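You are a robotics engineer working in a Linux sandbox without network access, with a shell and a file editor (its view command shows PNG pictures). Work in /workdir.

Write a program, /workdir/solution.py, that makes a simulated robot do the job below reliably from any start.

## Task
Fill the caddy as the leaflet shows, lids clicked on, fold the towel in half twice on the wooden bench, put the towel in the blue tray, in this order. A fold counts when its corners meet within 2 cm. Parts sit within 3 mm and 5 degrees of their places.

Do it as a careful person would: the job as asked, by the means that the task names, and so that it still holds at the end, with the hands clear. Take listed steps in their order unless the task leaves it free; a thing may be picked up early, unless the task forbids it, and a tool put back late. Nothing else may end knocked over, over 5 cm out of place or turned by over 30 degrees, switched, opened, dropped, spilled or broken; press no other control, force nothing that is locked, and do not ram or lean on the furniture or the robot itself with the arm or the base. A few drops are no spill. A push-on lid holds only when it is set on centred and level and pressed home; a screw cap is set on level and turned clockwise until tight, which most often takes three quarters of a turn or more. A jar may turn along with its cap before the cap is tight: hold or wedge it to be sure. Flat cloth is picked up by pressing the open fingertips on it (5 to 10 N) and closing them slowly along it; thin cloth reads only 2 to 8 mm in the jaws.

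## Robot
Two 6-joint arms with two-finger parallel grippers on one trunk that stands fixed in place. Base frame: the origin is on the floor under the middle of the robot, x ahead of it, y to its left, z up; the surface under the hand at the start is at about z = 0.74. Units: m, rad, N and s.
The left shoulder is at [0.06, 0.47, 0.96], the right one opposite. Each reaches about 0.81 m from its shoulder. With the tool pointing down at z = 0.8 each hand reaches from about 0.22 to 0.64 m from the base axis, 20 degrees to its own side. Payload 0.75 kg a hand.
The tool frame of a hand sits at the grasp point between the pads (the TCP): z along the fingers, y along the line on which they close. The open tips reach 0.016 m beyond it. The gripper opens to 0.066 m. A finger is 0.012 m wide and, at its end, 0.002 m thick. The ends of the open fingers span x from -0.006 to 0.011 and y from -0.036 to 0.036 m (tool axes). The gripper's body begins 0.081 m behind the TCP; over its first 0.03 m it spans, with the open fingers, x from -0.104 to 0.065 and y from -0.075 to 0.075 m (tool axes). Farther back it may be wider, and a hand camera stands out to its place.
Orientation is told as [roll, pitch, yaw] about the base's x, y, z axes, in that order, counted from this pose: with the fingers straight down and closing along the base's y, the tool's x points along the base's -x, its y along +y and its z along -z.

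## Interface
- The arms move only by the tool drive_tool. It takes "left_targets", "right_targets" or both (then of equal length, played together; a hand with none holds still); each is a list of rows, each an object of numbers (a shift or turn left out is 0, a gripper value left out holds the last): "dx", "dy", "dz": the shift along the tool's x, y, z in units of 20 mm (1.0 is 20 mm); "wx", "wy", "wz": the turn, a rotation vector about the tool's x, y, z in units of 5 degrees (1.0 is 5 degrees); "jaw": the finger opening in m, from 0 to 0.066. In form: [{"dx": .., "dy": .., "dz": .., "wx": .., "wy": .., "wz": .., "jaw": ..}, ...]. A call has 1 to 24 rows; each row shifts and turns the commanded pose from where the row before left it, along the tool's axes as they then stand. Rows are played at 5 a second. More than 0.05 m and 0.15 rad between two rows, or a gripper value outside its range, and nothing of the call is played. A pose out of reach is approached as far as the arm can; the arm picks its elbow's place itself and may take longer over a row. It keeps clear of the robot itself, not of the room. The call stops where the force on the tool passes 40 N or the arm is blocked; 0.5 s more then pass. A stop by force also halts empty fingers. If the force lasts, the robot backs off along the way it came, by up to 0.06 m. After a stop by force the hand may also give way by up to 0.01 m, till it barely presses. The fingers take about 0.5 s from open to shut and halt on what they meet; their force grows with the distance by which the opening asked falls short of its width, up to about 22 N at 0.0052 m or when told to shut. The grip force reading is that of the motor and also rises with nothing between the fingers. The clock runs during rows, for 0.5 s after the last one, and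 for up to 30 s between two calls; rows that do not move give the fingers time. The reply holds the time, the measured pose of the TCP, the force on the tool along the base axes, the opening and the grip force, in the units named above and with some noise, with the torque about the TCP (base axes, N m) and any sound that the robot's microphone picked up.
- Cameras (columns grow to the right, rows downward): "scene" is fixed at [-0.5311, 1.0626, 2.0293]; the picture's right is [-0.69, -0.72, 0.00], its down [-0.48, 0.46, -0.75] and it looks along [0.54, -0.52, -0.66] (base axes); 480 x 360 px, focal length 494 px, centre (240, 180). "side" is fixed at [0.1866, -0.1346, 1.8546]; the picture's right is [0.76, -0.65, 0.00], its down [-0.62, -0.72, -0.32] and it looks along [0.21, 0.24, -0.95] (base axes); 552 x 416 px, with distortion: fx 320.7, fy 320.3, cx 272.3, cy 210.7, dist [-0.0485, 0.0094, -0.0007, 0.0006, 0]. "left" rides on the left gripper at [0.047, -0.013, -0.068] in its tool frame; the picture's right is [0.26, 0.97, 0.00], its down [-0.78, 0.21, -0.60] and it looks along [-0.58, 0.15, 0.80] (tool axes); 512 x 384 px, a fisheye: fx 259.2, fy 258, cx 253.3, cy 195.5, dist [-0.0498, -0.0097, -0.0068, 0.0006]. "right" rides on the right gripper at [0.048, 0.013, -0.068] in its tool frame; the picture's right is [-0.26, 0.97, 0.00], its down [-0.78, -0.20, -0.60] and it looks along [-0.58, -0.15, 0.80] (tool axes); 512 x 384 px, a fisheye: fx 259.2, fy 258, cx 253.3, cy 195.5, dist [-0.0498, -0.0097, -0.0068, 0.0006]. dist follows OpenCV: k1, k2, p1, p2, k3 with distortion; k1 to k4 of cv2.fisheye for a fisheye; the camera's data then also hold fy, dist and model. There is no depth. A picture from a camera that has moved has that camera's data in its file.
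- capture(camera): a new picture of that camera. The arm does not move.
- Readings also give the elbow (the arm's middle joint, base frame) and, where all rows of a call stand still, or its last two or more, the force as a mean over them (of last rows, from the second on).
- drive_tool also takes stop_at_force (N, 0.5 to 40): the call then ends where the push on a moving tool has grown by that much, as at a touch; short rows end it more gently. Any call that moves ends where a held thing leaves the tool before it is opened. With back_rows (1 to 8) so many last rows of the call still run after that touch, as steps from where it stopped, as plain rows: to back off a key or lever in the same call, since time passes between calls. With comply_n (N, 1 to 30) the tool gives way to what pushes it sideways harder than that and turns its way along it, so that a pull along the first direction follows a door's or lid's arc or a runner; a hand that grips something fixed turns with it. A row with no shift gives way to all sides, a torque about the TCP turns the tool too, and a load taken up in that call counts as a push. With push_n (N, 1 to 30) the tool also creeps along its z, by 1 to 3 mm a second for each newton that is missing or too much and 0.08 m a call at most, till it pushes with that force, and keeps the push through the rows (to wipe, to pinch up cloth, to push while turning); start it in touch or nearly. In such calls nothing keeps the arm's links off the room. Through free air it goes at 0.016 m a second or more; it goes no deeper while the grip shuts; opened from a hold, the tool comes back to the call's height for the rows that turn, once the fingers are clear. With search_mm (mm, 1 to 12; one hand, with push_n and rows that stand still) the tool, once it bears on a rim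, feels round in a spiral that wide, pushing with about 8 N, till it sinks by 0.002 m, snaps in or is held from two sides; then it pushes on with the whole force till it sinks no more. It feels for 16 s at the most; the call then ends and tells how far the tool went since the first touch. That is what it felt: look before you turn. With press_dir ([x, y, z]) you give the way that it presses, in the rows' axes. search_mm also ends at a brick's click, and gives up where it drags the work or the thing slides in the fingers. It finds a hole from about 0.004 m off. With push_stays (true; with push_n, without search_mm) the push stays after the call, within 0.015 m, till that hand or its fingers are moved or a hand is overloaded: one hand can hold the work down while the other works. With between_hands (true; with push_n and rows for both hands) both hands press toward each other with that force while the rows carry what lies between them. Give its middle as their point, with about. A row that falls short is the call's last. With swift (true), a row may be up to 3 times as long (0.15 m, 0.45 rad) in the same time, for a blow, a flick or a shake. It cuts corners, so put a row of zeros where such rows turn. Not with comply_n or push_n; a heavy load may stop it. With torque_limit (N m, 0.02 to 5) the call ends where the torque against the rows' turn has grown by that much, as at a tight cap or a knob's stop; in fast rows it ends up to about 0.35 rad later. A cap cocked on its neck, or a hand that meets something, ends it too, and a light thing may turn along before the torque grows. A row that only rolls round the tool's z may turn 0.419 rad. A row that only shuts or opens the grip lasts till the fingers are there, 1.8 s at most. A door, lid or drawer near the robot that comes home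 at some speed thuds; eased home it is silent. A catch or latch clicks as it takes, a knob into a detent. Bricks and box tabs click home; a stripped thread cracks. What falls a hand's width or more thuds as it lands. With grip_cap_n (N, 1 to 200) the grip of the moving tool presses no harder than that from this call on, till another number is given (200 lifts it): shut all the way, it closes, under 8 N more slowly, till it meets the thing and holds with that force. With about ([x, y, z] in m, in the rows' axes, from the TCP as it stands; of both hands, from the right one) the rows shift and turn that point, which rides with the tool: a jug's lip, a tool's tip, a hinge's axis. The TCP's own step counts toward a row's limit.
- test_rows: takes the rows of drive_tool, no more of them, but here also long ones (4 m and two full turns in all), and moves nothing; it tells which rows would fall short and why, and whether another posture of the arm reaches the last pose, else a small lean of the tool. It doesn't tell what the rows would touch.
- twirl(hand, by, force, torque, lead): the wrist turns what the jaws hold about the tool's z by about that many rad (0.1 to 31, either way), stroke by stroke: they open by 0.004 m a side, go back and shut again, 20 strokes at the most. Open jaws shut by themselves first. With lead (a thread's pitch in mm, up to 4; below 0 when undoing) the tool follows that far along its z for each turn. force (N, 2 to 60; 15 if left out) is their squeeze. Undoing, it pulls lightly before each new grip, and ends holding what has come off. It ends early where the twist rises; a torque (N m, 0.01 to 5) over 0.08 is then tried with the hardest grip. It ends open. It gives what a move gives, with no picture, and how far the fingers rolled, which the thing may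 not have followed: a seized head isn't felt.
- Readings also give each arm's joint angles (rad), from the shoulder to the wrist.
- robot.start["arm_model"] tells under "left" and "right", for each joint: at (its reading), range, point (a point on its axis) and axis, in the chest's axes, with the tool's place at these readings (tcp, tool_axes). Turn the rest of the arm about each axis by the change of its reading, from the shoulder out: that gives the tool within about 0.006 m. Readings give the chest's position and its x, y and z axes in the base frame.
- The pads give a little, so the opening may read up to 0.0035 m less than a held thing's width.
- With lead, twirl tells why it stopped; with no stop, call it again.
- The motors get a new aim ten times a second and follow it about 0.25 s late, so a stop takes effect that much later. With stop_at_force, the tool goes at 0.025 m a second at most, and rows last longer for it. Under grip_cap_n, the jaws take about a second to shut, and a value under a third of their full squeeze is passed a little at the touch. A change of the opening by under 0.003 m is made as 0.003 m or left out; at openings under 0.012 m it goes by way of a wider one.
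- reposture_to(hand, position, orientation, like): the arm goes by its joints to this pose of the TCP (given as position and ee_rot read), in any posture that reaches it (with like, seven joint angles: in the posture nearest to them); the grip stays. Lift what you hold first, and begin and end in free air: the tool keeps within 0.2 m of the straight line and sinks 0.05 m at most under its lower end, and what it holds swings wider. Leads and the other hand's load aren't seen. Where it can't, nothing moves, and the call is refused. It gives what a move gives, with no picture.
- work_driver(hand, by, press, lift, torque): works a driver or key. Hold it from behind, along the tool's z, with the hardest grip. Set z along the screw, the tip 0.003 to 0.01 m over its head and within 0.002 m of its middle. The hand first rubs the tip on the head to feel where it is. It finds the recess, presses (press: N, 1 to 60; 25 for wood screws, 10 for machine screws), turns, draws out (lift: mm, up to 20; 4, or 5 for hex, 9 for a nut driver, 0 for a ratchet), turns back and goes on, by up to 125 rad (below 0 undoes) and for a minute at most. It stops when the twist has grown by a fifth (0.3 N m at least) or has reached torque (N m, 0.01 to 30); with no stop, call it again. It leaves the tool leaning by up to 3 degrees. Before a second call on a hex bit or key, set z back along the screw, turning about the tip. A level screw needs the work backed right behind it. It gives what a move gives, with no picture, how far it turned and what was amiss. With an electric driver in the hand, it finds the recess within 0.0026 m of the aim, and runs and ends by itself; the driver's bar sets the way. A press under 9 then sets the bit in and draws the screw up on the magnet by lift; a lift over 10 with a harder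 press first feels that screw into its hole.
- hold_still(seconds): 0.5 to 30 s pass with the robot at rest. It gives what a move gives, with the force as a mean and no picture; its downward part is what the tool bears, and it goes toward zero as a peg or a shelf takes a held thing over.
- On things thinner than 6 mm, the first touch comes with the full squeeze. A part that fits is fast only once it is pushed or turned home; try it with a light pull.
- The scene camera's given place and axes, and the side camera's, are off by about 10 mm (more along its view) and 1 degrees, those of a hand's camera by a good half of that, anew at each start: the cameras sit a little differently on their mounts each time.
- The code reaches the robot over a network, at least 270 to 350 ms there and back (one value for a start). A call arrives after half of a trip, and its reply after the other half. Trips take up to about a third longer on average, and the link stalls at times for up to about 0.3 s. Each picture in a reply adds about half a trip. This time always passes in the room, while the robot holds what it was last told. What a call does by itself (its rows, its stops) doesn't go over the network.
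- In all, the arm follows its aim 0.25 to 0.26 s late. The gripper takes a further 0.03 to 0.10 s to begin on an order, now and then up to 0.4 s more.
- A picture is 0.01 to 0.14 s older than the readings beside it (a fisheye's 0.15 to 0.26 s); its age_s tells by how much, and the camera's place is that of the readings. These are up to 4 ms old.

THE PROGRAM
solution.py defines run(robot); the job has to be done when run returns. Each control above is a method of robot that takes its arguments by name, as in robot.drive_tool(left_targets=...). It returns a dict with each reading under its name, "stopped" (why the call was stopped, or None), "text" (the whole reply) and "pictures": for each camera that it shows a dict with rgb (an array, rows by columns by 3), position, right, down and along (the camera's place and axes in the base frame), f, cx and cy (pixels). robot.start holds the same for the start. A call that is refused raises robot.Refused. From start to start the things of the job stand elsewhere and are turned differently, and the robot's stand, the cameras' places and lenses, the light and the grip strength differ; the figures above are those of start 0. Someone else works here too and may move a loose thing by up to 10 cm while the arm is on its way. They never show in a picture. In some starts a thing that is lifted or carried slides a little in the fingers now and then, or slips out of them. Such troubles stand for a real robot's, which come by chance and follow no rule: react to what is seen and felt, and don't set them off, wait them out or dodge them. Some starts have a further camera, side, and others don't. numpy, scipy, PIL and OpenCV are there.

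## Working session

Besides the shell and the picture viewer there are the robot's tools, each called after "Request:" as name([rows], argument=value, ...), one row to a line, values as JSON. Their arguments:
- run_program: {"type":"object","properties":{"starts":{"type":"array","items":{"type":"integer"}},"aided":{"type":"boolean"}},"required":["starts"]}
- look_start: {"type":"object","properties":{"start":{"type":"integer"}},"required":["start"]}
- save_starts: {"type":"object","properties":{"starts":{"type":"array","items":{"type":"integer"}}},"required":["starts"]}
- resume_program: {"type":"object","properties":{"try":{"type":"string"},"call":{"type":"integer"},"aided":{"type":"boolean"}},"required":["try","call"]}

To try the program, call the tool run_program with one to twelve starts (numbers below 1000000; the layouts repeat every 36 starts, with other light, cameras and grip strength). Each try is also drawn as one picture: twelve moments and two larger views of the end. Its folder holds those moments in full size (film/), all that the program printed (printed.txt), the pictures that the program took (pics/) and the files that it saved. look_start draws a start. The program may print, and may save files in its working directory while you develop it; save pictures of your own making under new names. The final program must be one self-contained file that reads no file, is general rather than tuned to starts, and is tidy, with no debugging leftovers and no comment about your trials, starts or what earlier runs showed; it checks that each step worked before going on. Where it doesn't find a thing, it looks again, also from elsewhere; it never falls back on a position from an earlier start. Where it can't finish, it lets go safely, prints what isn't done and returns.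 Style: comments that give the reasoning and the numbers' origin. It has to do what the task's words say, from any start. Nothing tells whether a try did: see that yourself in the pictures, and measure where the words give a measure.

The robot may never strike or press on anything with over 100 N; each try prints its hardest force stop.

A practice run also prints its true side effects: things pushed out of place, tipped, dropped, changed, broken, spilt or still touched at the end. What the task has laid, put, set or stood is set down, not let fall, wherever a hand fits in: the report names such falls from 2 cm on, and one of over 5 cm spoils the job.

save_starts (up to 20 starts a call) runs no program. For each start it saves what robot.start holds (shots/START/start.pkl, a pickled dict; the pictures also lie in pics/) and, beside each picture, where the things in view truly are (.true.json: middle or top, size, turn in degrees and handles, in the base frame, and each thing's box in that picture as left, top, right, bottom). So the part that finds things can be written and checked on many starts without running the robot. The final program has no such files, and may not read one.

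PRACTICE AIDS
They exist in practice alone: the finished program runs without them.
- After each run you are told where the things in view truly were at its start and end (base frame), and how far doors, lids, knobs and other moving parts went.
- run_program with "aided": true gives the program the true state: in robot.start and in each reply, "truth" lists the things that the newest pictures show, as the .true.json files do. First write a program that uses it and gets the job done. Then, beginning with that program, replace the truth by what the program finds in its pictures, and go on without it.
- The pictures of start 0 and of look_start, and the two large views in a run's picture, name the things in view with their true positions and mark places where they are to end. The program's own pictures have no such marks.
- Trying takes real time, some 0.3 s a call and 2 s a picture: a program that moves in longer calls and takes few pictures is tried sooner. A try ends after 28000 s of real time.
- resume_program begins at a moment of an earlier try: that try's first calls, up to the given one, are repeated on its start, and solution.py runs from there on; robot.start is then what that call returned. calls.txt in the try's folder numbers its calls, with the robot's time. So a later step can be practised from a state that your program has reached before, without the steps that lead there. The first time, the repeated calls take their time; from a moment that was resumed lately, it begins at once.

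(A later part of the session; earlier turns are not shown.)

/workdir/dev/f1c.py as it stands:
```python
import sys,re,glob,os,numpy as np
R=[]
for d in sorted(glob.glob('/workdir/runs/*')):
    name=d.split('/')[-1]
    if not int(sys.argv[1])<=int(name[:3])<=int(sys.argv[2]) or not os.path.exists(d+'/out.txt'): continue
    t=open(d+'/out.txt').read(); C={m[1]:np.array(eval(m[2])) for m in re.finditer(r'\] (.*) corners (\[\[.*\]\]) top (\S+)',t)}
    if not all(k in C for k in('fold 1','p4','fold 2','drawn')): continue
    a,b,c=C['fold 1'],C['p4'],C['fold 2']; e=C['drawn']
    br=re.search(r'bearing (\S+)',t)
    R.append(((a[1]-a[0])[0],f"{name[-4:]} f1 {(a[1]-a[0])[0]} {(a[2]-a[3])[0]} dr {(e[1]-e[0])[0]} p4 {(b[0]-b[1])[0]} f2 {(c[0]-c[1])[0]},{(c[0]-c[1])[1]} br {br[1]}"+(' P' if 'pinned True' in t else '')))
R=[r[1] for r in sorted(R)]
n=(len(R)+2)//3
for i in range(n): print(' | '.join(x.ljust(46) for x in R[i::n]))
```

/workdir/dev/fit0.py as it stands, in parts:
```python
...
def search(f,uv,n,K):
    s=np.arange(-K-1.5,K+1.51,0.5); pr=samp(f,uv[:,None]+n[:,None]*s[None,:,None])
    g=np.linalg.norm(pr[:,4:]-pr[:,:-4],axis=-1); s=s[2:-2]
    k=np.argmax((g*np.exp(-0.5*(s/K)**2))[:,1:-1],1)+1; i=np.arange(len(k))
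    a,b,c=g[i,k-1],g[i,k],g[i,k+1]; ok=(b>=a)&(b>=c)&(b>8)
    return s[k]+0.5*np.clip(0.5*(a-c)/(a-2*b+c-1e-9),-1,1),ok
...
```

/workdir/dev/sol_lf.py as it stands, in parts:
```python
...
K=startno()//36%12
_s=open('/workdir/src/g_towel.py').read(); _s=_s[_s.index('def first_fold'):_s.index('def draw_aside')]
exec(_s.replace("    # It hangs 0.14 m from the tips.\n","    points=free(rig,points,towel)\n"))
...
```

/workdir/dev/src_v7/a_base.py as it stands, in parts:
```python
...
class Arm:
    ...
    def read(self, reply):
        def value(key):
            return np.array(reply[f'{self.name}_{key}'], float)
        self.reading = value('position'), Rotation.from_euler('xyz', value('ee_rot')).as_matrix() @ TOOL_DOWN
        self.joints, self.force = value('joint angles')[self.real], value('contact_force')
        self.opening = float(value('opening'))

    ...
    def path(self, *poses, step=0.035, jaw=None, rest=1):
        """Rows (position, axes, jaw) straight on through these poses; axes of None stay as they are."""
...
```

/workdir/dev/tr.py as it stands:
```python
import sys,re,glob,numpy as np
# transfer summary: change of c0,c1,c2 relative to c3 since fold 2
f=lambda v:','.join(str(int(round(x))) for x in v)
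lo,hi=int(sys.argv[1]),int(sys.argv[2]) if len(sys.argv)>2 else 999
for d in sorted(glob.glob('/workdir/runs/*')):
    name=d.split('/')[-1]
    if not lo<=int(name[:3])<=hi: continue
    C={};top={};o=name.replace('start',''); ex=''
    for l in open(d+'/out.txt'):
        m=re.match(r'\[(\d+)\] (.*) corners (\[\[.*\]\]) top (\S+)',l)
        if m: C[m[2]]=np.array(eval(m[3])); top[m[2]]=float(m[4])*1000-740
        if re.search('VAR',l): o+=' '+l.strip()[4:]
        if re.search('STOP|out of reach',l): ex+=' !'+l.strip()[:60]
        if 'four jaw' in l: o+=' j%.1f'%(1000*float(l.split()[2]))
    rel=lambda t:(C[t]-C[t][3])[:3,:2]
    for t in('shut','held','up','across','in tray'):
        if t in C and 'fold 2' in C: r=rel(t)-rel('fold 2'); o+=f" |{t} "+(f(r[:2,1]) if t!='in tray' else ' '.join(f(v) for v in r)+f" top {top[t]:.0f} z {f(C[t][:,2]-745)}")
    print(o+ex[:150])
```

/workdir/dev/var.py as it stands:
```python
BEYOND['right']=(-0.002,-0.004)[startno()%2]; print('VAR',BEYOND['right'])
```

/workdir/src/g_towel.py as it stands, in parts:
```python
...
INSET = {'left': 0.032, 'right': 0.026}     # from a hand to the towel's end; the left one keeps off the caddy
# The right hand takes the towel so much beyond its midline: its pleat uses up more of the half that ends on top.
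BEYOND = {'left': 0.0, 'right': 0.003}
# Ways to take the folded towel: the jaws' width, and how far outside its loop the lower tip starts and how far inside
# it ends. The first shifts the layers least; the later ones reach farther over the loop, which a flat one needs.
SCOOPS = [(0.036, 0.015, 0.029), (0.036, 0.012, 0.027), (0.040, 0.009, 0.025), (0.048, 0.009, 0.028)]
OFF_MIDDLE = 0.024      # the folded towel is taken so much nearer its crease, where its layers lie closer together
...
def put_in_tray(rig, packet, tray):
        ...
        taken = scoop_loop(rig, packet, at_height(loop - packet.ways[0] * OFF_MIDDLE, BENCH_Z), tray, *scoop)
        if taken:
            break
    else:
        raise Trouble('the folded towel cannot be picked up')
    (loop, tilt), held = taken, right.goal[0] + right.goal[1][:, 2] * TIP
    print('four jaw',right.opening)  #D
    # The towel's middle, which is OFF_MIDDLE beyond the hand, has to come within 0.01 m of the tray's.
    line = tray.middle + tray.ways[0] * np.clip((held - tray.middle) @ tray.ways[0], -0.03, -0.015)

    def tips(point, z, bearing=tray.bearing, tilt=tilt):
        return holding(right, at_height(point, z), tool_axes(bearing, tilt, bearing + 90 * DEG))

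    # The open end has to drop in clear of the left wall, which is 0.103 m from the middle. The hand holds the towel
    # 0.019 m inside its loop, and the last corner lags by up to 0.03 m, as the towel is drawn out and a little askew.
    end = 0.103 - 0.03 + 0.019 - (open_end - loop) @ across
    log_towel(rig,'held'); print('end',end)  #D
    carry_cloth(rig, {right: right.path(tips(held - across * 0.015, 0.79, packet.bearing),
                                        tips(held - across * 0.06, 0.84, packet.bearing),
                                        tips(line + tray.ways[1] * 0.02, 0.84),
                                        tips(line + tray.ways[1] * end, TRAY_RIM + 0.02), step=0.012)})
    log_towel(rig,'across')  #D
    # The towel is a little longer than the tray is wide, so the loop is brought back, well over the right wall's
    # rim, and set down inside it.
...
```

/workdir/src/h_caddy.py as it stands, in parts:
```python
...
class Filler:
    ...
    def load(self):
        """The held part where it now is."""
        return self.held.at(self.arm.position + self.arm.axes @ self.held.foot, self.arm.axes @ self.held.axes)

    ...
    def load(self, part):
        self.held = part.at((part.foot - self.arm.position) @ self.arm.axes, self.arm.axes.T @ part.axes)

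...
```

```bash
cd /workdir; python dev/f1c.py 90 90; python dev/sc.py 90 90; python dev/pk.py 090
```

```text
2090 f1 12 0 dr 6 p4 1 f2 2,-2 br -3.6         | 2092 f1 13 0 dr 9 p4 1 f2 -1,6 br -1.6         | 2097 f1 13 1 dr 8 p4 0 f2 0,1 br -6.2         
2094 f1 12 0 dr 7 p4 1 f2 2,-1 br -4.7         | 2093 f1 13 0 dr 6 p4 4 f2 5,-5 br -3.6         | 2088 f1 15 -1 dr 7 p4 4 f2 8,-8 br 0.0        
2098 f1 12 -1 dr 9 p4 1 f2 1,-2 br -3.6        | 2095 f1 13 1 dr 8 p4 0 f2 0,0 br -4.7          | 2089 f1 22 -1 dr 9 p4 -3 f2 2,-6 br 0.0       
2091 f1 13 1 dr 6 p4 1 f2 2,-6 br -2.1         | 2096 f1 13 -1 dr 38 p4 -3 f2 -6,8 br 0.0       | 2099 f1 45 -3 dr 9 p4 17 f2 -3,74 br -0.5     
2092 -0.002         sh [-18   3  -3] tilt 30 n1 end 1 top 35 27 | c2y-touch 221 c0y 1 cx-touch 109 e [1.1 0.3 0. ] | shut e [ 3.  -2.3  2.5] j 3.7 slid [1 8]
2090 -0.002         sh [-16 -13  -6] tilt 30 n1 end 5 top 32 28 | c2y-touch 225 c0y -2 cx-touch 123 e [-3.  -2.1  0.1] | shut e [ 2.9 -3.2  2.4] j 6.2 slid [2 8]
2094 -0.002         sh [-15  -9  -7] tilt 30 n3 end -0 top 32 33 | c2y-touch 209 c0y 1 cx-touch 128 e [ 1.1 -1.2  0. ] | shut e [ 5.4 -1.8  4.1] j 2.9 slid [3 6]
2098 -0.002         sh [-14  -2  -1] tilt 30 n3 end -0 top 29 29 | c2y-touch 211 c0y -2 cx-touch 121 e [-1.7  0.   0.1] | shut e [ 0.7 -1.1  1.8] j 4.1 slid [1 3]
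2096 -0.002         sh [-13  -5  -1] tilt 30 n1 end 3 top 32 32 | c2y-touch 231 c0y 1 cx-touch 106 e [-2.  -1.5 -0.1] | shut e [ 2.9 -1.9  2.8] j 4.1 slid [-1  6]
2091 -0.004         sh [-11 -14  -7] tilt 30 n1 end -2 top 34 31 | c2y-touch 224 c0y -3 cx-touch 109 e [2.9 0.6 0. ] | shut e [ 4.1 -1.3  2.2] j 4.0 slid [0 6]
2099 -0.004         sh [-11   2  -7] tilt 30 n1 end -9 top 27 27 | c2y-touch 219 c0y 4 cx-touch 116 e [1.8 0.9 0.1] | shut e [ 3.4 -1.2  2.2] j 6.6 slid [6 7]
2093 -0.004         sh [-9 -6 -2] tilt 30 n2 end 3 top 35 35 | c2y-touch 211 c0y -3 cx-touch 123 e [ 0.4 -0.6 -1. ] | shut e [ 2.7 -1.8  1.6] j 2.5 slid [1 6]
2095 -0.004         sh [-9  0  0] tilt 30 n2 end -2 top 34 33 | c2y-touch 208 c0y 1 cx-touch 122 e [ 1.5 -0.2 -0.1] | shut e [-1.  -1.9  1.1] j 1.6 slid [6 6]
2088 -0.002         sh [-2 -3 -3] tilt 30 n1 end -0 top 40 31 | c2y-touch 214 c0y -6 cx-touch 107 e [0.7 0.5 0.1] | shut e [ 4.4 -0.6  2.4] j 4.7 slid [5 6]
2097 -0.004         sh [-1  2 -1] tilt 30 n1 end 1 top 42 35 | c2y-touch 211 c0y 2 cx-touch 133 e [ 0.1 -0.2  0.1] | shut e [2.2 0.  3.4] j 4.8 slid [1 6]
2089 -0.004         sh [ 2 -1 -3] tilt 30 n1 end -3 top 36 29 | c2y-touch 222 c0y -5 cx-touch 112 e [ 0.1 -0.9  0.3] | shut e [ 4.6 -1.4  2.5] j 5.7 slid [ 3 10]
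2088 -0.002 f1 15,6 -1,7 st 474,93 -1,0 -1,0 -1,0 -1,0 len  |p4 57,-70 |p5 31,-31 |fold 2 2,2 -6,10 -1,8 S=12 top 40 |in tray 1,0 -8,7 -1,4 S=12 top 49 j2.5
2089 -0.004 f1 22,9 -1,11 st 480,88 -1,0 -2,0 -2,0 -2,0 len  |p4 53,-58 |p5 29,-23 |fold 2 4,6 2,12 -1,11 S=13 top 36 |in tray 12,9 2,12 -3,9 S=16 top 45 j3.0
2090 -0.002 f1 12,6 0,6 st 476,86 0,0 0,0 0,0 0,0 len  |p4 58,-61 |p5 32,-26 |fold 2 1,5 -1,7 0,7 S=8 top 32 |in tray -1,-11 -7,-5 -6,2 S=14 top 53 j4.8
2091 -0.004 f1 13,6 1,7 st 451,38 -1,0 0,0 0,0 0,0 len  |p4 50,-44 |p5 24,-14 |fold 2 -2,5 -4,11 1,8 S=12 top 34 |in tray -5,-6 -6,-3 0,1 S=10 top 68 j2.9
2092 -0.002 f1 13,6 0,6 st 482,90 0,0 -2,0 -2,0 -2,0 len  |p4 60,-72 |p5 32,-24 |fold 2 3,8 4,2 0,7 S=10 top 35 |in tray 15,-9 0,5 -3,5 S=23 top 58 j2.2
2093 -0.004 f1 13,6 0,5 st 480,87 -1,0 -1,0 -1,0 -1,0 len  |p4 53,-68 |p5 27,-28 |fold 2 3,3 -2,8 0,6 S=9 top 35 |in tray 0,-6 -12,3 -4,4 S=15 top 64 j1.9
2094 -0.002 f1 12,7 0,7 st 477,86 -1,0 -2,0 -2,0 -1,0 len  |p4 47,-42 |p5 22,-10 |fold 2 -2,8 -4,9 0,7 S=10 top 32 |in tray -3,-10 -15,0 -5,0 S=16 top 52 j1.8
2095 -0.004 f1 13,5 1,7 st 517,38 -2,0 -2,0 -2,0 -2,0 len  |p4 48,-53 |p5 22,-20 |fold 2 2,8 2,8 1,7 S=10 top 34 |in tray 10,0 -4,8 -4,7 S=16 top 51 j1.6
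2096 -0.002 f1 13,6 -1,5 st 476,-7 -1,0 -2,0 -1,0 -1,0 len  |p4 54,-52 |p5 28,-21 |fold 2 -4,7 2,-1 -1,6 S=12 top 32 |in tray -6,-5 0,-6 -4,5 S=12 top 70 j3.5
2097 -0.004 f1 13,5 1,6 st 485,85 -1,0 -1,0 -1,0 -1,0 len  |p4 63,-75 |p5 40,-34 |fold 2 2,8 2,7 2,6 S=10 top 42 |in tray 2,8 -1,10 -1,5 S=11 top 46 j3.7
2098 -0.002 f1 12,5 -1,6 st 476,86 -2,0 -2,0 -2,0 -2,0 len  |p4 54,-48 |p5 28,-16 |fold 2 0,8 -1,10 -1,7 S=11 top 29 |in tray 9,-6 -7,8 -5,6 S=21 top 51 ![76] STOPPED stopped in row 5 (right hand): the held thing l j2.0
2099 -0.004 f1 45,20 -3,17 st 458,95 -2,-1 -2,-1 -2,-1 -2,-1 len  |p4 33,-59 |p5 12,-38 |fold 2 0,22 3,-52 -1,18 S=75 top 27 |in tray 1,12 18,-49 -6,12 S=66 top 52 ![21] STOPPED stopped in row 8 (right hand): the held thing l ![48] STOPPED stopped in row 10 (left hand): the held thing l j4.3
```

```bash
cd /workdir; python dev/gp.py 81 87 | cut -c1-150
```

```text
Traceback (most recent call last):
  File "/workdir/dev/gp.py", line 11, in <module>
    p0,p=v(sh[-2][1])*1000,v(sh[-1][1])*1000; j=float(re.findall(r'four jaw (\S+)',t)[-1])*1000; end=float(re.findall(r'scoop room \S+ \S+ (\S+)',t)[-1])*1000
           ~~^^^^
IndexError: list index out of range
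```

```bash
cd /workdir; for d in runs/0[6-9]*; do [ -f $d/out.txt ] && python - $d <<'EOF'
import sys,re,numpy as np
t=open(sys.argv[1]+'/out.txt').read()
m=re.search(r'start corners(.*?)\] fold 1 corners (\[\[.*?\]\])',t,re.S)
if m:
    c=np.array(eval(m[2])); st=re.findall(r'STOPPED (.{0,60})',m[1]); p=re.findall(r'pinched (.*)',m[1]); d=(c[1]-c[0])[0]; e=(c[2]-c[3])[0]
    if st or not 8<d<18 or abs(e)>5 or len(p)>1: print(sys.argv[1][5:],d,e,st,p)
    else: print('ok',p[-1])
EOF
done > /tmp/f1.txt; grep -v '^ok' /tmp/f1.txt | tail -40; grep -c '^ok' /tmp/f1.txt
```

```text
075_start223 10 8 [] ['[0.0022, 0.002]']
075_start227 20 -1 [] ['[0.0025, 0.002]']
075_start232 22 -1 ['stopped in row 10 (right hand): the held thing left the tool'] ['[0.0019, 0.0019]']
076_start235 12 7 [] ['[0.0022, 0.0022]']
076_start242 37 2 ['stopped in row 10 (right hand): the held thing left the tool'] ['[0.0022, 0.0022]']
077_start1031 16 -1 [] ['[0.0023, 0.0021]', 'corners [[323, -169, 741], [600, -177, 741], [620, 273, 741], [343, 292, 743]] top 0.772 open 0.92 d01 277 d23 277 d03 461 d12 450 ', '([0.754, 0.036, 0.873], -78.0)']
077_start1067 13 -6 [] ['[0.002, 0.002]', 'corners [[327, -169, 741], [603, -177, 741], [622, 274, 741], [346, 292, 743]] top 0.775 open 0.91 d01 276 d23 276 d03 461 d12 451 ', '([0.755, 0.037, 0.873], -78.0)']
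077_start1103 15 -5 [] ['[0.0025, 0.0025]', 'corners [[324, -169, 741], [601, -178, 741], [619, 274, 741], [343, 292, 743]] top 0.776 open 0.92 d01 277 d23 276 d03 461 d12 452 ', '([0.755, 0.037, 0.873], -78.0)']
077_start1139 17 -2 [] ['[0.0022, 0.0022]', 'corners [[324, -168, 741], [603, -176, 741], [622, 275, 741], [345, 293, 743]] top 0.773 open 0.93 d01 279 d23 277 d03 461 d12 451 ', '([0.755, 0.037, 0.873], -78.0)']
077_start887 16 -2 [] ['[0.002, 0.0024]', 'corners [[321, -169, 741], [599, -178, 741], [622, 274, 741], [345, 293, 743]] top 0.773 open 0.93 d01 278 d23 277 d03 462 d12 452 ', '([0.755, 0.036, 0.873], -78.0)']
077_start923 16 -2 [] ['[0.0024, 0.0021]', 'corners [[327, -170, 741], [602, -177, 741], [620, 274, 741], [342, 292, 743]] top 0.774 open 0.92 d01 275 d23 278 d03 462 d12 451 ', '([0.755, 0.037, 0.873], -78.0)']
077_start959 19 -2 [] ['[0.0022, 0.0022]', 'corners [[328, -169, 741], [603, -177, 741], [619, 275, 741], [343, 292, 743]] top 0.776 open 0.92 d01 275 d23 276 d03 461 d12 452 ', '([0.755, 0.037, 0.873], -78.0)']
077_start995 16 -3 [] ['[0.0021, 0.0021]', 'corners [[324, -169, 741], [604, -177, 741], [622, 274, 741], [345, 293, 743]] top 0.772 open 0.93 d01 280 d23 277 d03 462 d12 451 ', '([0.755, 0.037, 0.873], -78.0)']
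078_start1319 14 1 [] ['[0.0022, 0.0022]', 'corners [[327, -169, 741], [603, -177, 741], [621, 275, 741], [345, 293, 743]] top 0.775 open 0.92 d01 276 d23 276 d03 462 d12 452 ', '([0.755, 0.037, 0.873], -78.0)']
078_start1355 15 -3 [] ['[0.0022, 0.0022]', 'corners [[324, -167, 741], [599, -177, 741], [621, 274, 741], [345, 294, 743]] top 0.774 open 0.92 d01 275 d23 276 d03 461 d12 451 ', '([0.755, 0.037, 0.873], -78.0)']
078_start1391 11 0 [] ['[0.0021, 0.0021]', 'corners [[325, -169, 741], [601, -178, 741], [620, 274, 741], [344, 293, 743]] top 0.774 open 0.93 d01 276 d23 276 d03 462 d12 452 ', '([0.754, 0.037, 0.873], -78.0)']
078_start1427 13 -2 [] ['[0.0024, 0.0024]', 'corners [[324, -168, 741], [601, -177, 741], [620, 274, 741], [345, 293, 743]] top 0.774 open 0.93 d01 277 d23 275 d03 461 d12 451 ', '([0.754, 0.037, 0.873], -78.0)']
078_start1463 17 0 [] ['[0.0025, 0.0022]', 'corners [[327, -167, 741], [602, -177, 741], [622, 275, 741], [345, 295, 743]] top 0.774 open 0.92 d01 275 d23 277 d03 462 d12 452 ', '([0.756, 0.037, 0.873], -78.0)']
078_start1499 18 13 [] ['[0.0023, 0.0021]', 'corners [[325, -168, 741], [600, -176, 741], [620, 275, 741], [343, 293, 743]] top 0.774 open 0.92 d01 275 d23 277 d03 461 d12 451 ', '([0.755, 0.037, 0.873], -78.0)']
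079_start1751 16 -1 [] ['[0.0022, 0.0022]', 'corners [[328, -168, 741], [602, -177, 741], [623, 275, 741], [346, 293, 743]] top 0.773 open 0.92 d01 274 d23 277 d03 461 d12 452 ', '([0.755, 0.037, 0.873], -78.0)']
079_start1787 17 -1 [] ['[0.002, 0.002]', 'corners [[325, -169, 741], [601, -178, 741], [620, 274, 741], [343, 293, 743]] top 0.773 open 0.92 d01 276 d23 277 d03 462 d12 452 ', '([0.755, 0.037, 0.873], -78.0)']
079_start1823 15 1 [] ['[0.0026, 0.0026]', 'corners [[327, -170, 741], [604, -175, 741], [620, 273, 741], [342, 292, 743]] top 0.774 open 0.92 d01 277 d23 278 d03 462 d12 448 ', '([0.754, 0.037, 0.873], -78.0)']
079_start1859 17 -1 [] ['[0.0023, 0.0023]', 'corners [[322, -169, 741], [599, -178, 741], [621, 274, 741], [344, 293, 743]] top 0.774 open 0.93 d01 277 d23 277 d03 462 d12 452 ', '([0.754, 0.037, 0.873], -78.0)']
079_start1895 17 1 [] ['[0.0022, 0.0022]', 'corners [[323, -168, 741], [601, -179, 741], [621, 274, 741], [346, 294, 743]] top 0.773 open 0.93 d01 278 d23 275 d03 462 d12 453 ', '([0.755, 0.037, 0.873], -78.0)']
079_start1931 13 -2 [] ['[0.0022, 0.002]', 'corners [[323, -168, 741], [600, -178, 741], [620, 274, 741], [343, 293, 743]] top 0.775 open 0.93 d01 277 d23 277 d03 461 d12 452 ', '([0.754, 0.037, 0.873], -78.0)']
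081_start2003 18 -1 [] ['[0.0025, 0.0021]']
081_start2009 17 30 [] ['[0.0021, 0.0021]']
086_start2044 20 9 [] ['[0.002, 0.0023]']
087_start2061 21 4 [] ['[0.0021, 0.0024]']
087_start2062 21 1 [] ['[0.0024, 0.002]']
088_start2067 18 8 [] ['[0.0021, 0.0021]']
088_start2075 19 -3 [] ['[0.002, 0.002]']
089_start2079 -6 0 [] ['[0.0021, 0.0021]']
089_start2080 -8 -1 [] ['[0.0022, 0.0022]']
089_start2081 18 4 [] ['[0.0021, 0.0021]']
089_start2082 49 -1 ['stopped in row 9 (right hand): the held thing left the tool;'] ['[0.0021, 0.0021]']
089_start2083 23 7 [] ['[0.0022, 0.0026]']
089_start2086 20 1 [] ['[0.0021, 0.0019]']
090_start2089 22 -1 [] ['[0.0023, 0.0023]']
090_start2099 45 -3 ['stopped in row 8 (right hand): the held thing left the tool;', 'stopped in row 10 (left hand): the held thing left the tool;'] ['[0.0023, 0.0]', '[0.0023, 0.002]']
134
```

```bash
cd /workdir; cat > dev/gq.py <<'EOF'
import sys,re,glob,os,numpy as np,collections
G=collections.defaultdict(list)
for d in sorted(glob.glob('/workdir/runs/*')):
    name=d.split('/')[-1]
    if not int(sys.argv[1])<=int(name[:3])<=int(sys.argv[2]) or not os.path.exists(d+'/out.txt'): continue
    t=open(d+'/out.txt').read(); C={m[1]:np.array(eval(m[2])) for m in re.finditer(r'\] (.*) corners (\[\[.*\]\]) top (\S+)',t)}
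    if 'in tray' not in C or 'fold 2' not in C: continue
    a,b=C['fold 2'],C['in tray']; r=((b-b[3])-(a-a[3]))[:3,:2]
    v=(re.findall('VAR (.*)',t) or [''])[0]
    G[name[:3]+' '+v[:30]].append((r[0,1],f"{r[0,1]}/{r[1,1]}x{r[0,0]-r[1,0]}"+('*' if t.count('scoop room')>1 else '')))
for k,v in G.items(): print(k,'|',' '.join(x[1] for x in sorted(v)))
EOF
python dev/gq.py 55 90
```

```text
055 {w=50, tilt=30, gap=10, d=30} | -16/-7x5
056 {w=50, tilt=40, gap=10, d=28} | -15/-8x4
057 {w=40, tilt=30, gap=10, d=22} | -13/-6x4
058 {w=60, tilt=30, gap=10, d=40} | -21/-18x1
059 36 40 10 12 | -2/2x2 0/0x0 9/3x-1
059 36 30 10 17 | -1/-1x1 -1/1x1 0/-1x0
061  | -11/-9x1 -6/4x-8
062  | -13/-9x1 -11/-2x4 -10/-3x-3 -3/-3x-1 -2/0x-2 -1/2x4 2/4x0
063 0 | -12/-2x4 -1/0x-5 7/7x-2*
063 1 | 3/2x-8 6/8x-4
063 2 | -8/0x0* 2/4x0
064 1 | -15/-11x3 -6/-1x1 0/3x1 0/4x2
064 2 | -26/-14x6 -12/-8x2 2/3x-1 2/3x4
064 0 | -16/-9x3 -9/-1x4 4/5x3 8/10x-1
065  | -40/-10x42* -15/-9x2 -11/-6x5 -2/-2x1 -2/1x0 -1/-3x6 1/2x0
066 1 | -19/-4x20* -13/-8x3 -6/-4x0 1/2x4
066 0 | -20/-1x26 -7/9x4 -2/1x-1 1/1x-1
067 {w=56,tilt=30,gap=10,d=46,h=3. | -15/-10x7
068 {w=42,tilt=35,gap=9,d=23} | -15/-2x24
069 {w=50,tilt=30,gap=8,d=42,h=2.0 | -6/1x26
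070 {w=46,tilt=30,gap=8,d=38,h=3.0 | -2/-1x4
071 {w=36,tilt=30,gap=10,d=17.3,fw | -2/0x1
072 {w=36,tilt=30,gap=10,d=17.3,fw | -4/1x11
073 1 | -40/-1x17 -35/-12x16 -32/-12x8 -22/1x20 -6/2x7 -1/4x11
073 0 | -45/-1x28 -37/0x25 -34/3x31 -30/-13x11 -29/-9x16 -5/5x3
074 1 2 | -18/-4x13 -14/1x15*
074 0 4 | -16/-4x15 -14/-5x9
074 1 4 | -23/-4x18 -7/-1x2
074 0 7 | -34/1x28
074 1 7 | -12/-10x0 -7/2x14
074 0 2 | -34/-9x20 -33/-8x20
075 1 | -15/-7x7 -13/2x-1 -11/0x5 -6/2x6* 0/13x-13 0/4x-6
075 0 | -9/-11x-1 -8/-4x1 -8/1x7 -6/-8x7 -1/-1x4 0/4x0
076 1 | -16/-10x4 -13/-12x1 -9/-4x-5 -2/-2x-1 1/1x-1 2/2x-1
076 0 | -15/-7x5 -12/-11x0 -11/-10x2 -7/-6x1 -3/-4x1 2/2x0
081  | -19/-1x13 -11/-12x7 -11/-8x1 -10/-7x0 -10/-7x3 -8/-4x1 -1/2x1 1/1x-1 2/2x0 3/3x0 3/5x0 5/5x-2
082 {w=36,gap=10,d=17,tilt=30} | 0/0x0
083 {w=36,gap=15,d=18,tilt=30} | 0/0x1
084 {w=30,gap=10,d=20,tilt=30} | 0/0x0
085 {w=36,gap=8,d=26,tilt=30} | 0/0x0
086  | -24/1x21 -23/-10x13 -9/-5x5 -7/-3x2 -6/-1x12 -4/-2x-1 -4/4x5 -3/-1x1 0/-2x-2 4/7x-2 7/7x0 10/7x1
087 0.032 | -16/-11x1 -14/-7x3 -9/-8x5 -5/-5x14 3/-1x0 3/1x-1
087 0.046 | -21/-14x10* -16/-14x1* -2/2x9 0/-2x2
088 (0.02, 0.032) | -11/-10x3* -11/-12x1 1/3x1 2/0x-1 3/0x0 4/4x0
088 (0.015, 0.029) | -15/-14x0 -14/-11x2 -12/-11x-1 -11/-9x4 -6/-1x-1 -4/-2x9
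089  | -27/-5x15 -20/-14x12* -20/-6x8 -18/-14x4 -15/-13x1 -14/-12x9* -10/-2x9* 0/4x4 2/4x0 3/3x0 4/0x3 4/1x0
090 -0.002 | -18/-9x10* -17/3x16 -16/-12x4 -14/-2x15* -12/-5x0 -2/-3x1
090 -0.004 | -11/-14x-1 -10/3x-14 -9/-5x7* -8/0x14* 0/3x3 3/0x8
```

```bash
cd /workdir; cat > dev/hv2.py <<'EOF'
import pickle,sys,glob,numpy as np,cv2
ims=[]
for s in sys.argv[2:]:
    L=pickle.load(open(glob.glob(f'/workdir/runs/*start{s}/log.pkl')[-1],'rb'))
    p=[p for p in L['pics'] if p['tag']==sys.argv[1] and p['cam']!='scene'][0]
    im=cv2.cvtColor(p['rgb'],cv2.COLOR_RGB2BGR); cv2.putText(im,s,(5,20),0,.7,(0,255,0),2); ims.append(im)
while len(ims)%3: ims.append(ims[0]*0)
cv2.imwrite('/workdir/view/s.png',np.vstack([np.hstack(ims[i:i+3]) for i in range(0,len(ims),3)]))
EOF
python dev/hv2.py hover 2088 2089 2097 2094 2098 2092
```

```text
(no output)
```

View /workdir/view/s.png

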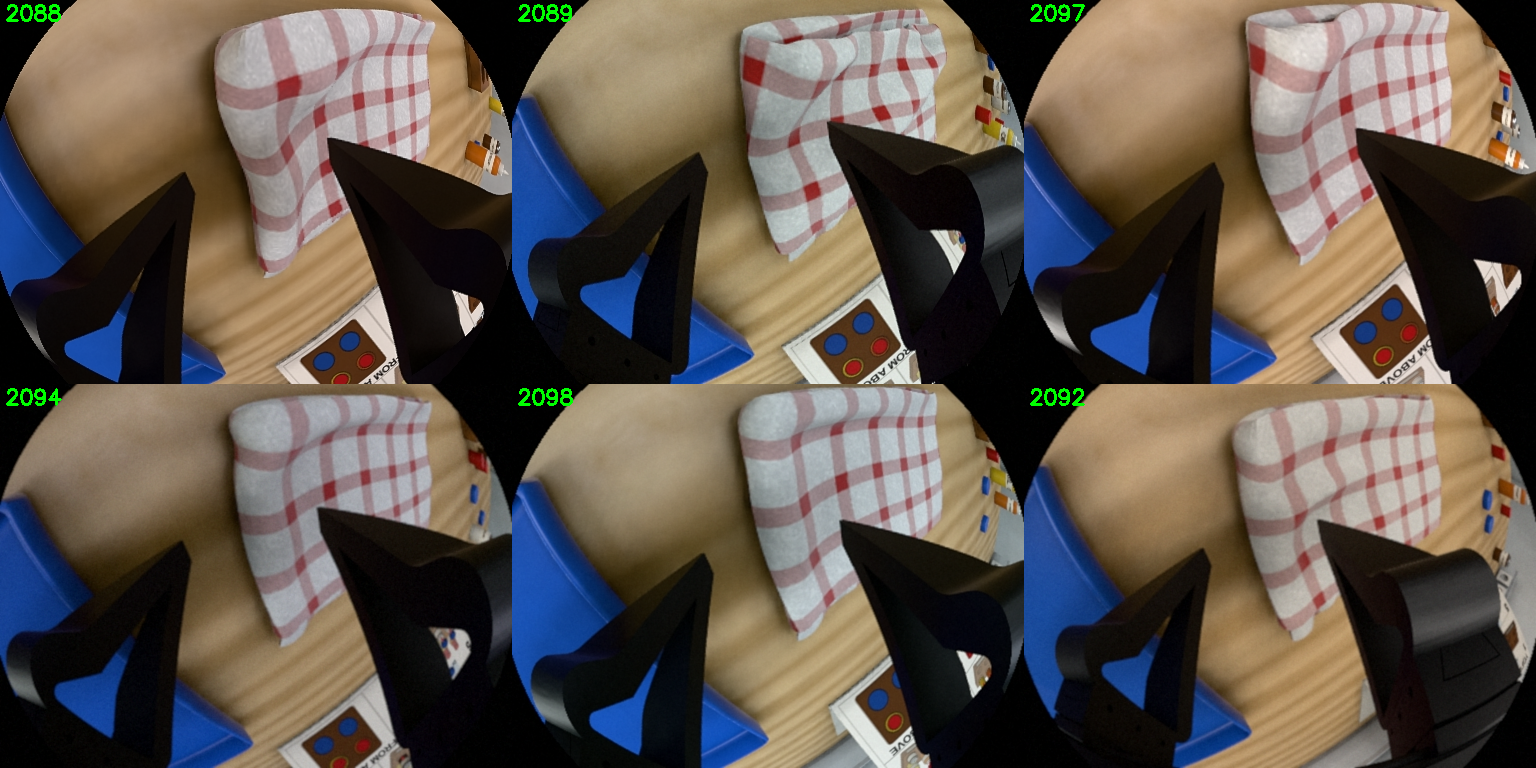

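```bash
cd /workdir; python dev/pk.py 087 | cut -d' ' -f1,2,12- | sed 's/len.*fold 2/f2/' | cut -c1-170; python dev/tr.py 87 87 | cut -c1-150; grep -H "in tray corners" runs/087*/out.txt | cut -c1-130
```

```text
2052 0.032 f2 5,0 2,5 0,7 S=9 top 31 |in tray 1,3 -2,4 -4,6 S=7 top 61 j2.9
2053 0.046 f2 0,6 -1,7 1,6 S=8 top 38 |in tray 9,-15 -2,-7 -1,1 S=20 top 69 j4.1
2054 0.032 f2 5,3 2,6 1,7 S=7 top 40 |in tray 1,6 -1,7 -3,6 S=8 top 53 j3.5
2055 0.046 f2 0,2 -7,10 1,7 S=13 top 34 !STOP the folded towel cannot be picked up
2056 0.032 f2 1,7 4,-1 0,7 S=11 top 31 |in tray 2,-7 2,-8 -2,3 S=13 top 54 j3.1
2057 0.046 f2 4,10 3,8 3,7 S=12 top 35 |in tray 15,8 5,10 1,7 S=17 top 50 j3.7
2058 0.032 f2 0,2 -1,6 1,7 S=7 top 31 |in tray 2,-7 -4,-2 -3,4 S=13 top 60 j3.2
2059 0.046 f2 -4,9 -5,10 -1,8 S=11 top 34 |in tray -2,-7 -4,-4 -5,5 S=13 top 58 j3.7
2060 0.032 f2 -1,6 2,3 0,6 S=8 top 26 |in tray -1,-10 1,-8 -2,3 S=14 top 60 j2.9
2061 0.046 f2 8,7 -3,7 5,7 S=11 top 43 |in tray 7,7 -6,5 -1,6 S=13 top 58 j2.8
2062 0.032 f2 0,14 -5,13 1,10 S=15 top 39 |in tray 12,9 -7,8 -4,7 S=19 top 52 j5.1
2063 0.046 f2 1,9 1,8 -1,9 S=13 top 29 !STOP the folded towel cannot be picked up
087_2052 0.032 j2.9 |shut 1,1 |held 0,0 |across 1,-2 |in tray -4,3 -4,-1 -4,-1 top 61 z 6,5,3,1
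087_2053 0.046 j4.1 |shut 0,0 |held -1,0 |across -22,-14 |in tray 9,-21 -1,-14 -2,-5 top 69 z 7,7,2,1
087_2054 0.032 j3.5 |shut 0,0 |held 0,0 |across 2,0 |in tray -4,3 -3,1 -4,-1 top 53 z 6,5,2,1
087_2055 0.046 !STOP the folded towel cannot be picked up
087_2056 0.032 j3.1 |shut -4,0 |held -4,0 |across -14,-6 |in tray 1,-14 -2,-7 -2,-4 top 54 z 9,7,2,1
087_2057 0.046 j3.7 |shut 0,0 |held -1,0 |across -1,2 |in tray 11,-2 2,2 -2,0 top 50 z 5,5,3,1
087_2058 0.032 j3.2 |shut -1,-1 |held -1,-1 |across -8,-7 |in tray 2,-9 -3,-8 -4,-3 top 60 z 6,6,2,1
087_2059 0.046 j3.7 |shut -1,-1 |held 0,0 |across -16,-14 |in tray 2,-16 1,-14 -4,-3 top 58 z 6,4,2,1
087_2060 0.032 j2.9 |shut -3,-1 |held -2,-1 |across -16,-11 |in tray 0,-16 -1,-11 -2,-3 top 60 z 7,5,2,1
087_2061 0.046 j2.8 |shut 0,0 |held 0,1 |across 0,-2 |in tray -1,0 -3,-2 -6,-1 top 58 z 6,7,3,1
087_2062 0.032 j5.1 |shut -1,-1 |held -1,-1 |across -5,-4 |in tray 12,-5 -2,-5 -5,-3 top 52 z 4,5,2,1
087_2063 0.046 !STOP the folded towel cannot be picked up
runs/087_start2052/out.txt:[68] in tray corners [[450, -235, 751], [447, -234, 750], [445, -232, 748], [449, -238, 746]] top 0.801
runs/087_start2053/out.txt:[86] in tray corners [[458, -240, 752], [447, -232, 752], [448, -224, 747], [449, -225, 746]] top 0.809
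runs/087_start2054/out.txt:[68] in tray corners [[453, -227, 751], [451, -226, 750], [449, -227, 747], [452, -233, 746]] top 0.793
runs/087_start2056/out.txt:[68] in tray corners [[447, -241, 754], [447, -242, 752], [443, -231, 747], [445, -234, 746]] top 0.794
runs/087_start2057/out.txt:[68] in tray corners [[495, -246, 750], [485, -244, 750], [481, -247, 748], [480, -254, 746]] top 0.79 
runs/087_start2058/out.txt:[68] in tray corners [[432, -230, 751], [426, -225, 751], [427, -219, 747], [430, -223, 746]] top 0.8 o
runs/087_start2059/out.txt:[86] in tray corners [[501, -299, 751], [499, -296, 749], [498, -287, 747], [503, -292, 746]] top 0.798
runs/087_start2060/out.txt:[68] in tray corners [[431, -329, 752], [433, -327, 750], [430, -316, 747], [432, -319, 746]] top 0.8 o
runs/087_start2061/out.txt:[68] in tray corners [[455, -223, 751], [442, -225, 752], [447, -224, 748], [448, -230, 746]] top 0.798
runs/087_start2062/out.txt:[68] in tray corners [[463, -225, 749], [444, -226, 750], [447, -227, 747], [451, -234, 746]] top 0.792
```

```bash
cd /workdir; python - <<'EOF'
p='src/g_towel.py'; s=open(p).read()
def rep(a,b):
    global s
    assert s.count(a)==1,(s.count(a),a); s=s.replace(a,b)
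rep("""# The right hand takes the towel so much beyond its midline: its pleat uses up more of the half that ends on top.
BEYOND = {'left': 0.0, 'right': 0.003}
""","""BEYOND = {'left': 0.0, 'right': -0.001}
""")
rep("[(0.036, 0.015, 0.029), (0.036, 0.012, 0.027),","[(0.036, 0.018, 0.031), (0.036, 0.013, 0.028),")
rep("-0.03, -0.015)","-0.025, -0.015)")
rep("end = 0.103 - 0.03 + 0.019","end = 0.103 - 0.013 - 0.7 * OFF_MIDDLE + 0.019")
open(p,'w').write(s)
EOF
echo "OFF_MIDDLE=(0.036,0.048)[startno()%2]; print('VAR',OFF_MIDDLE)" > dev/var.py
```

```text
(no output)
```

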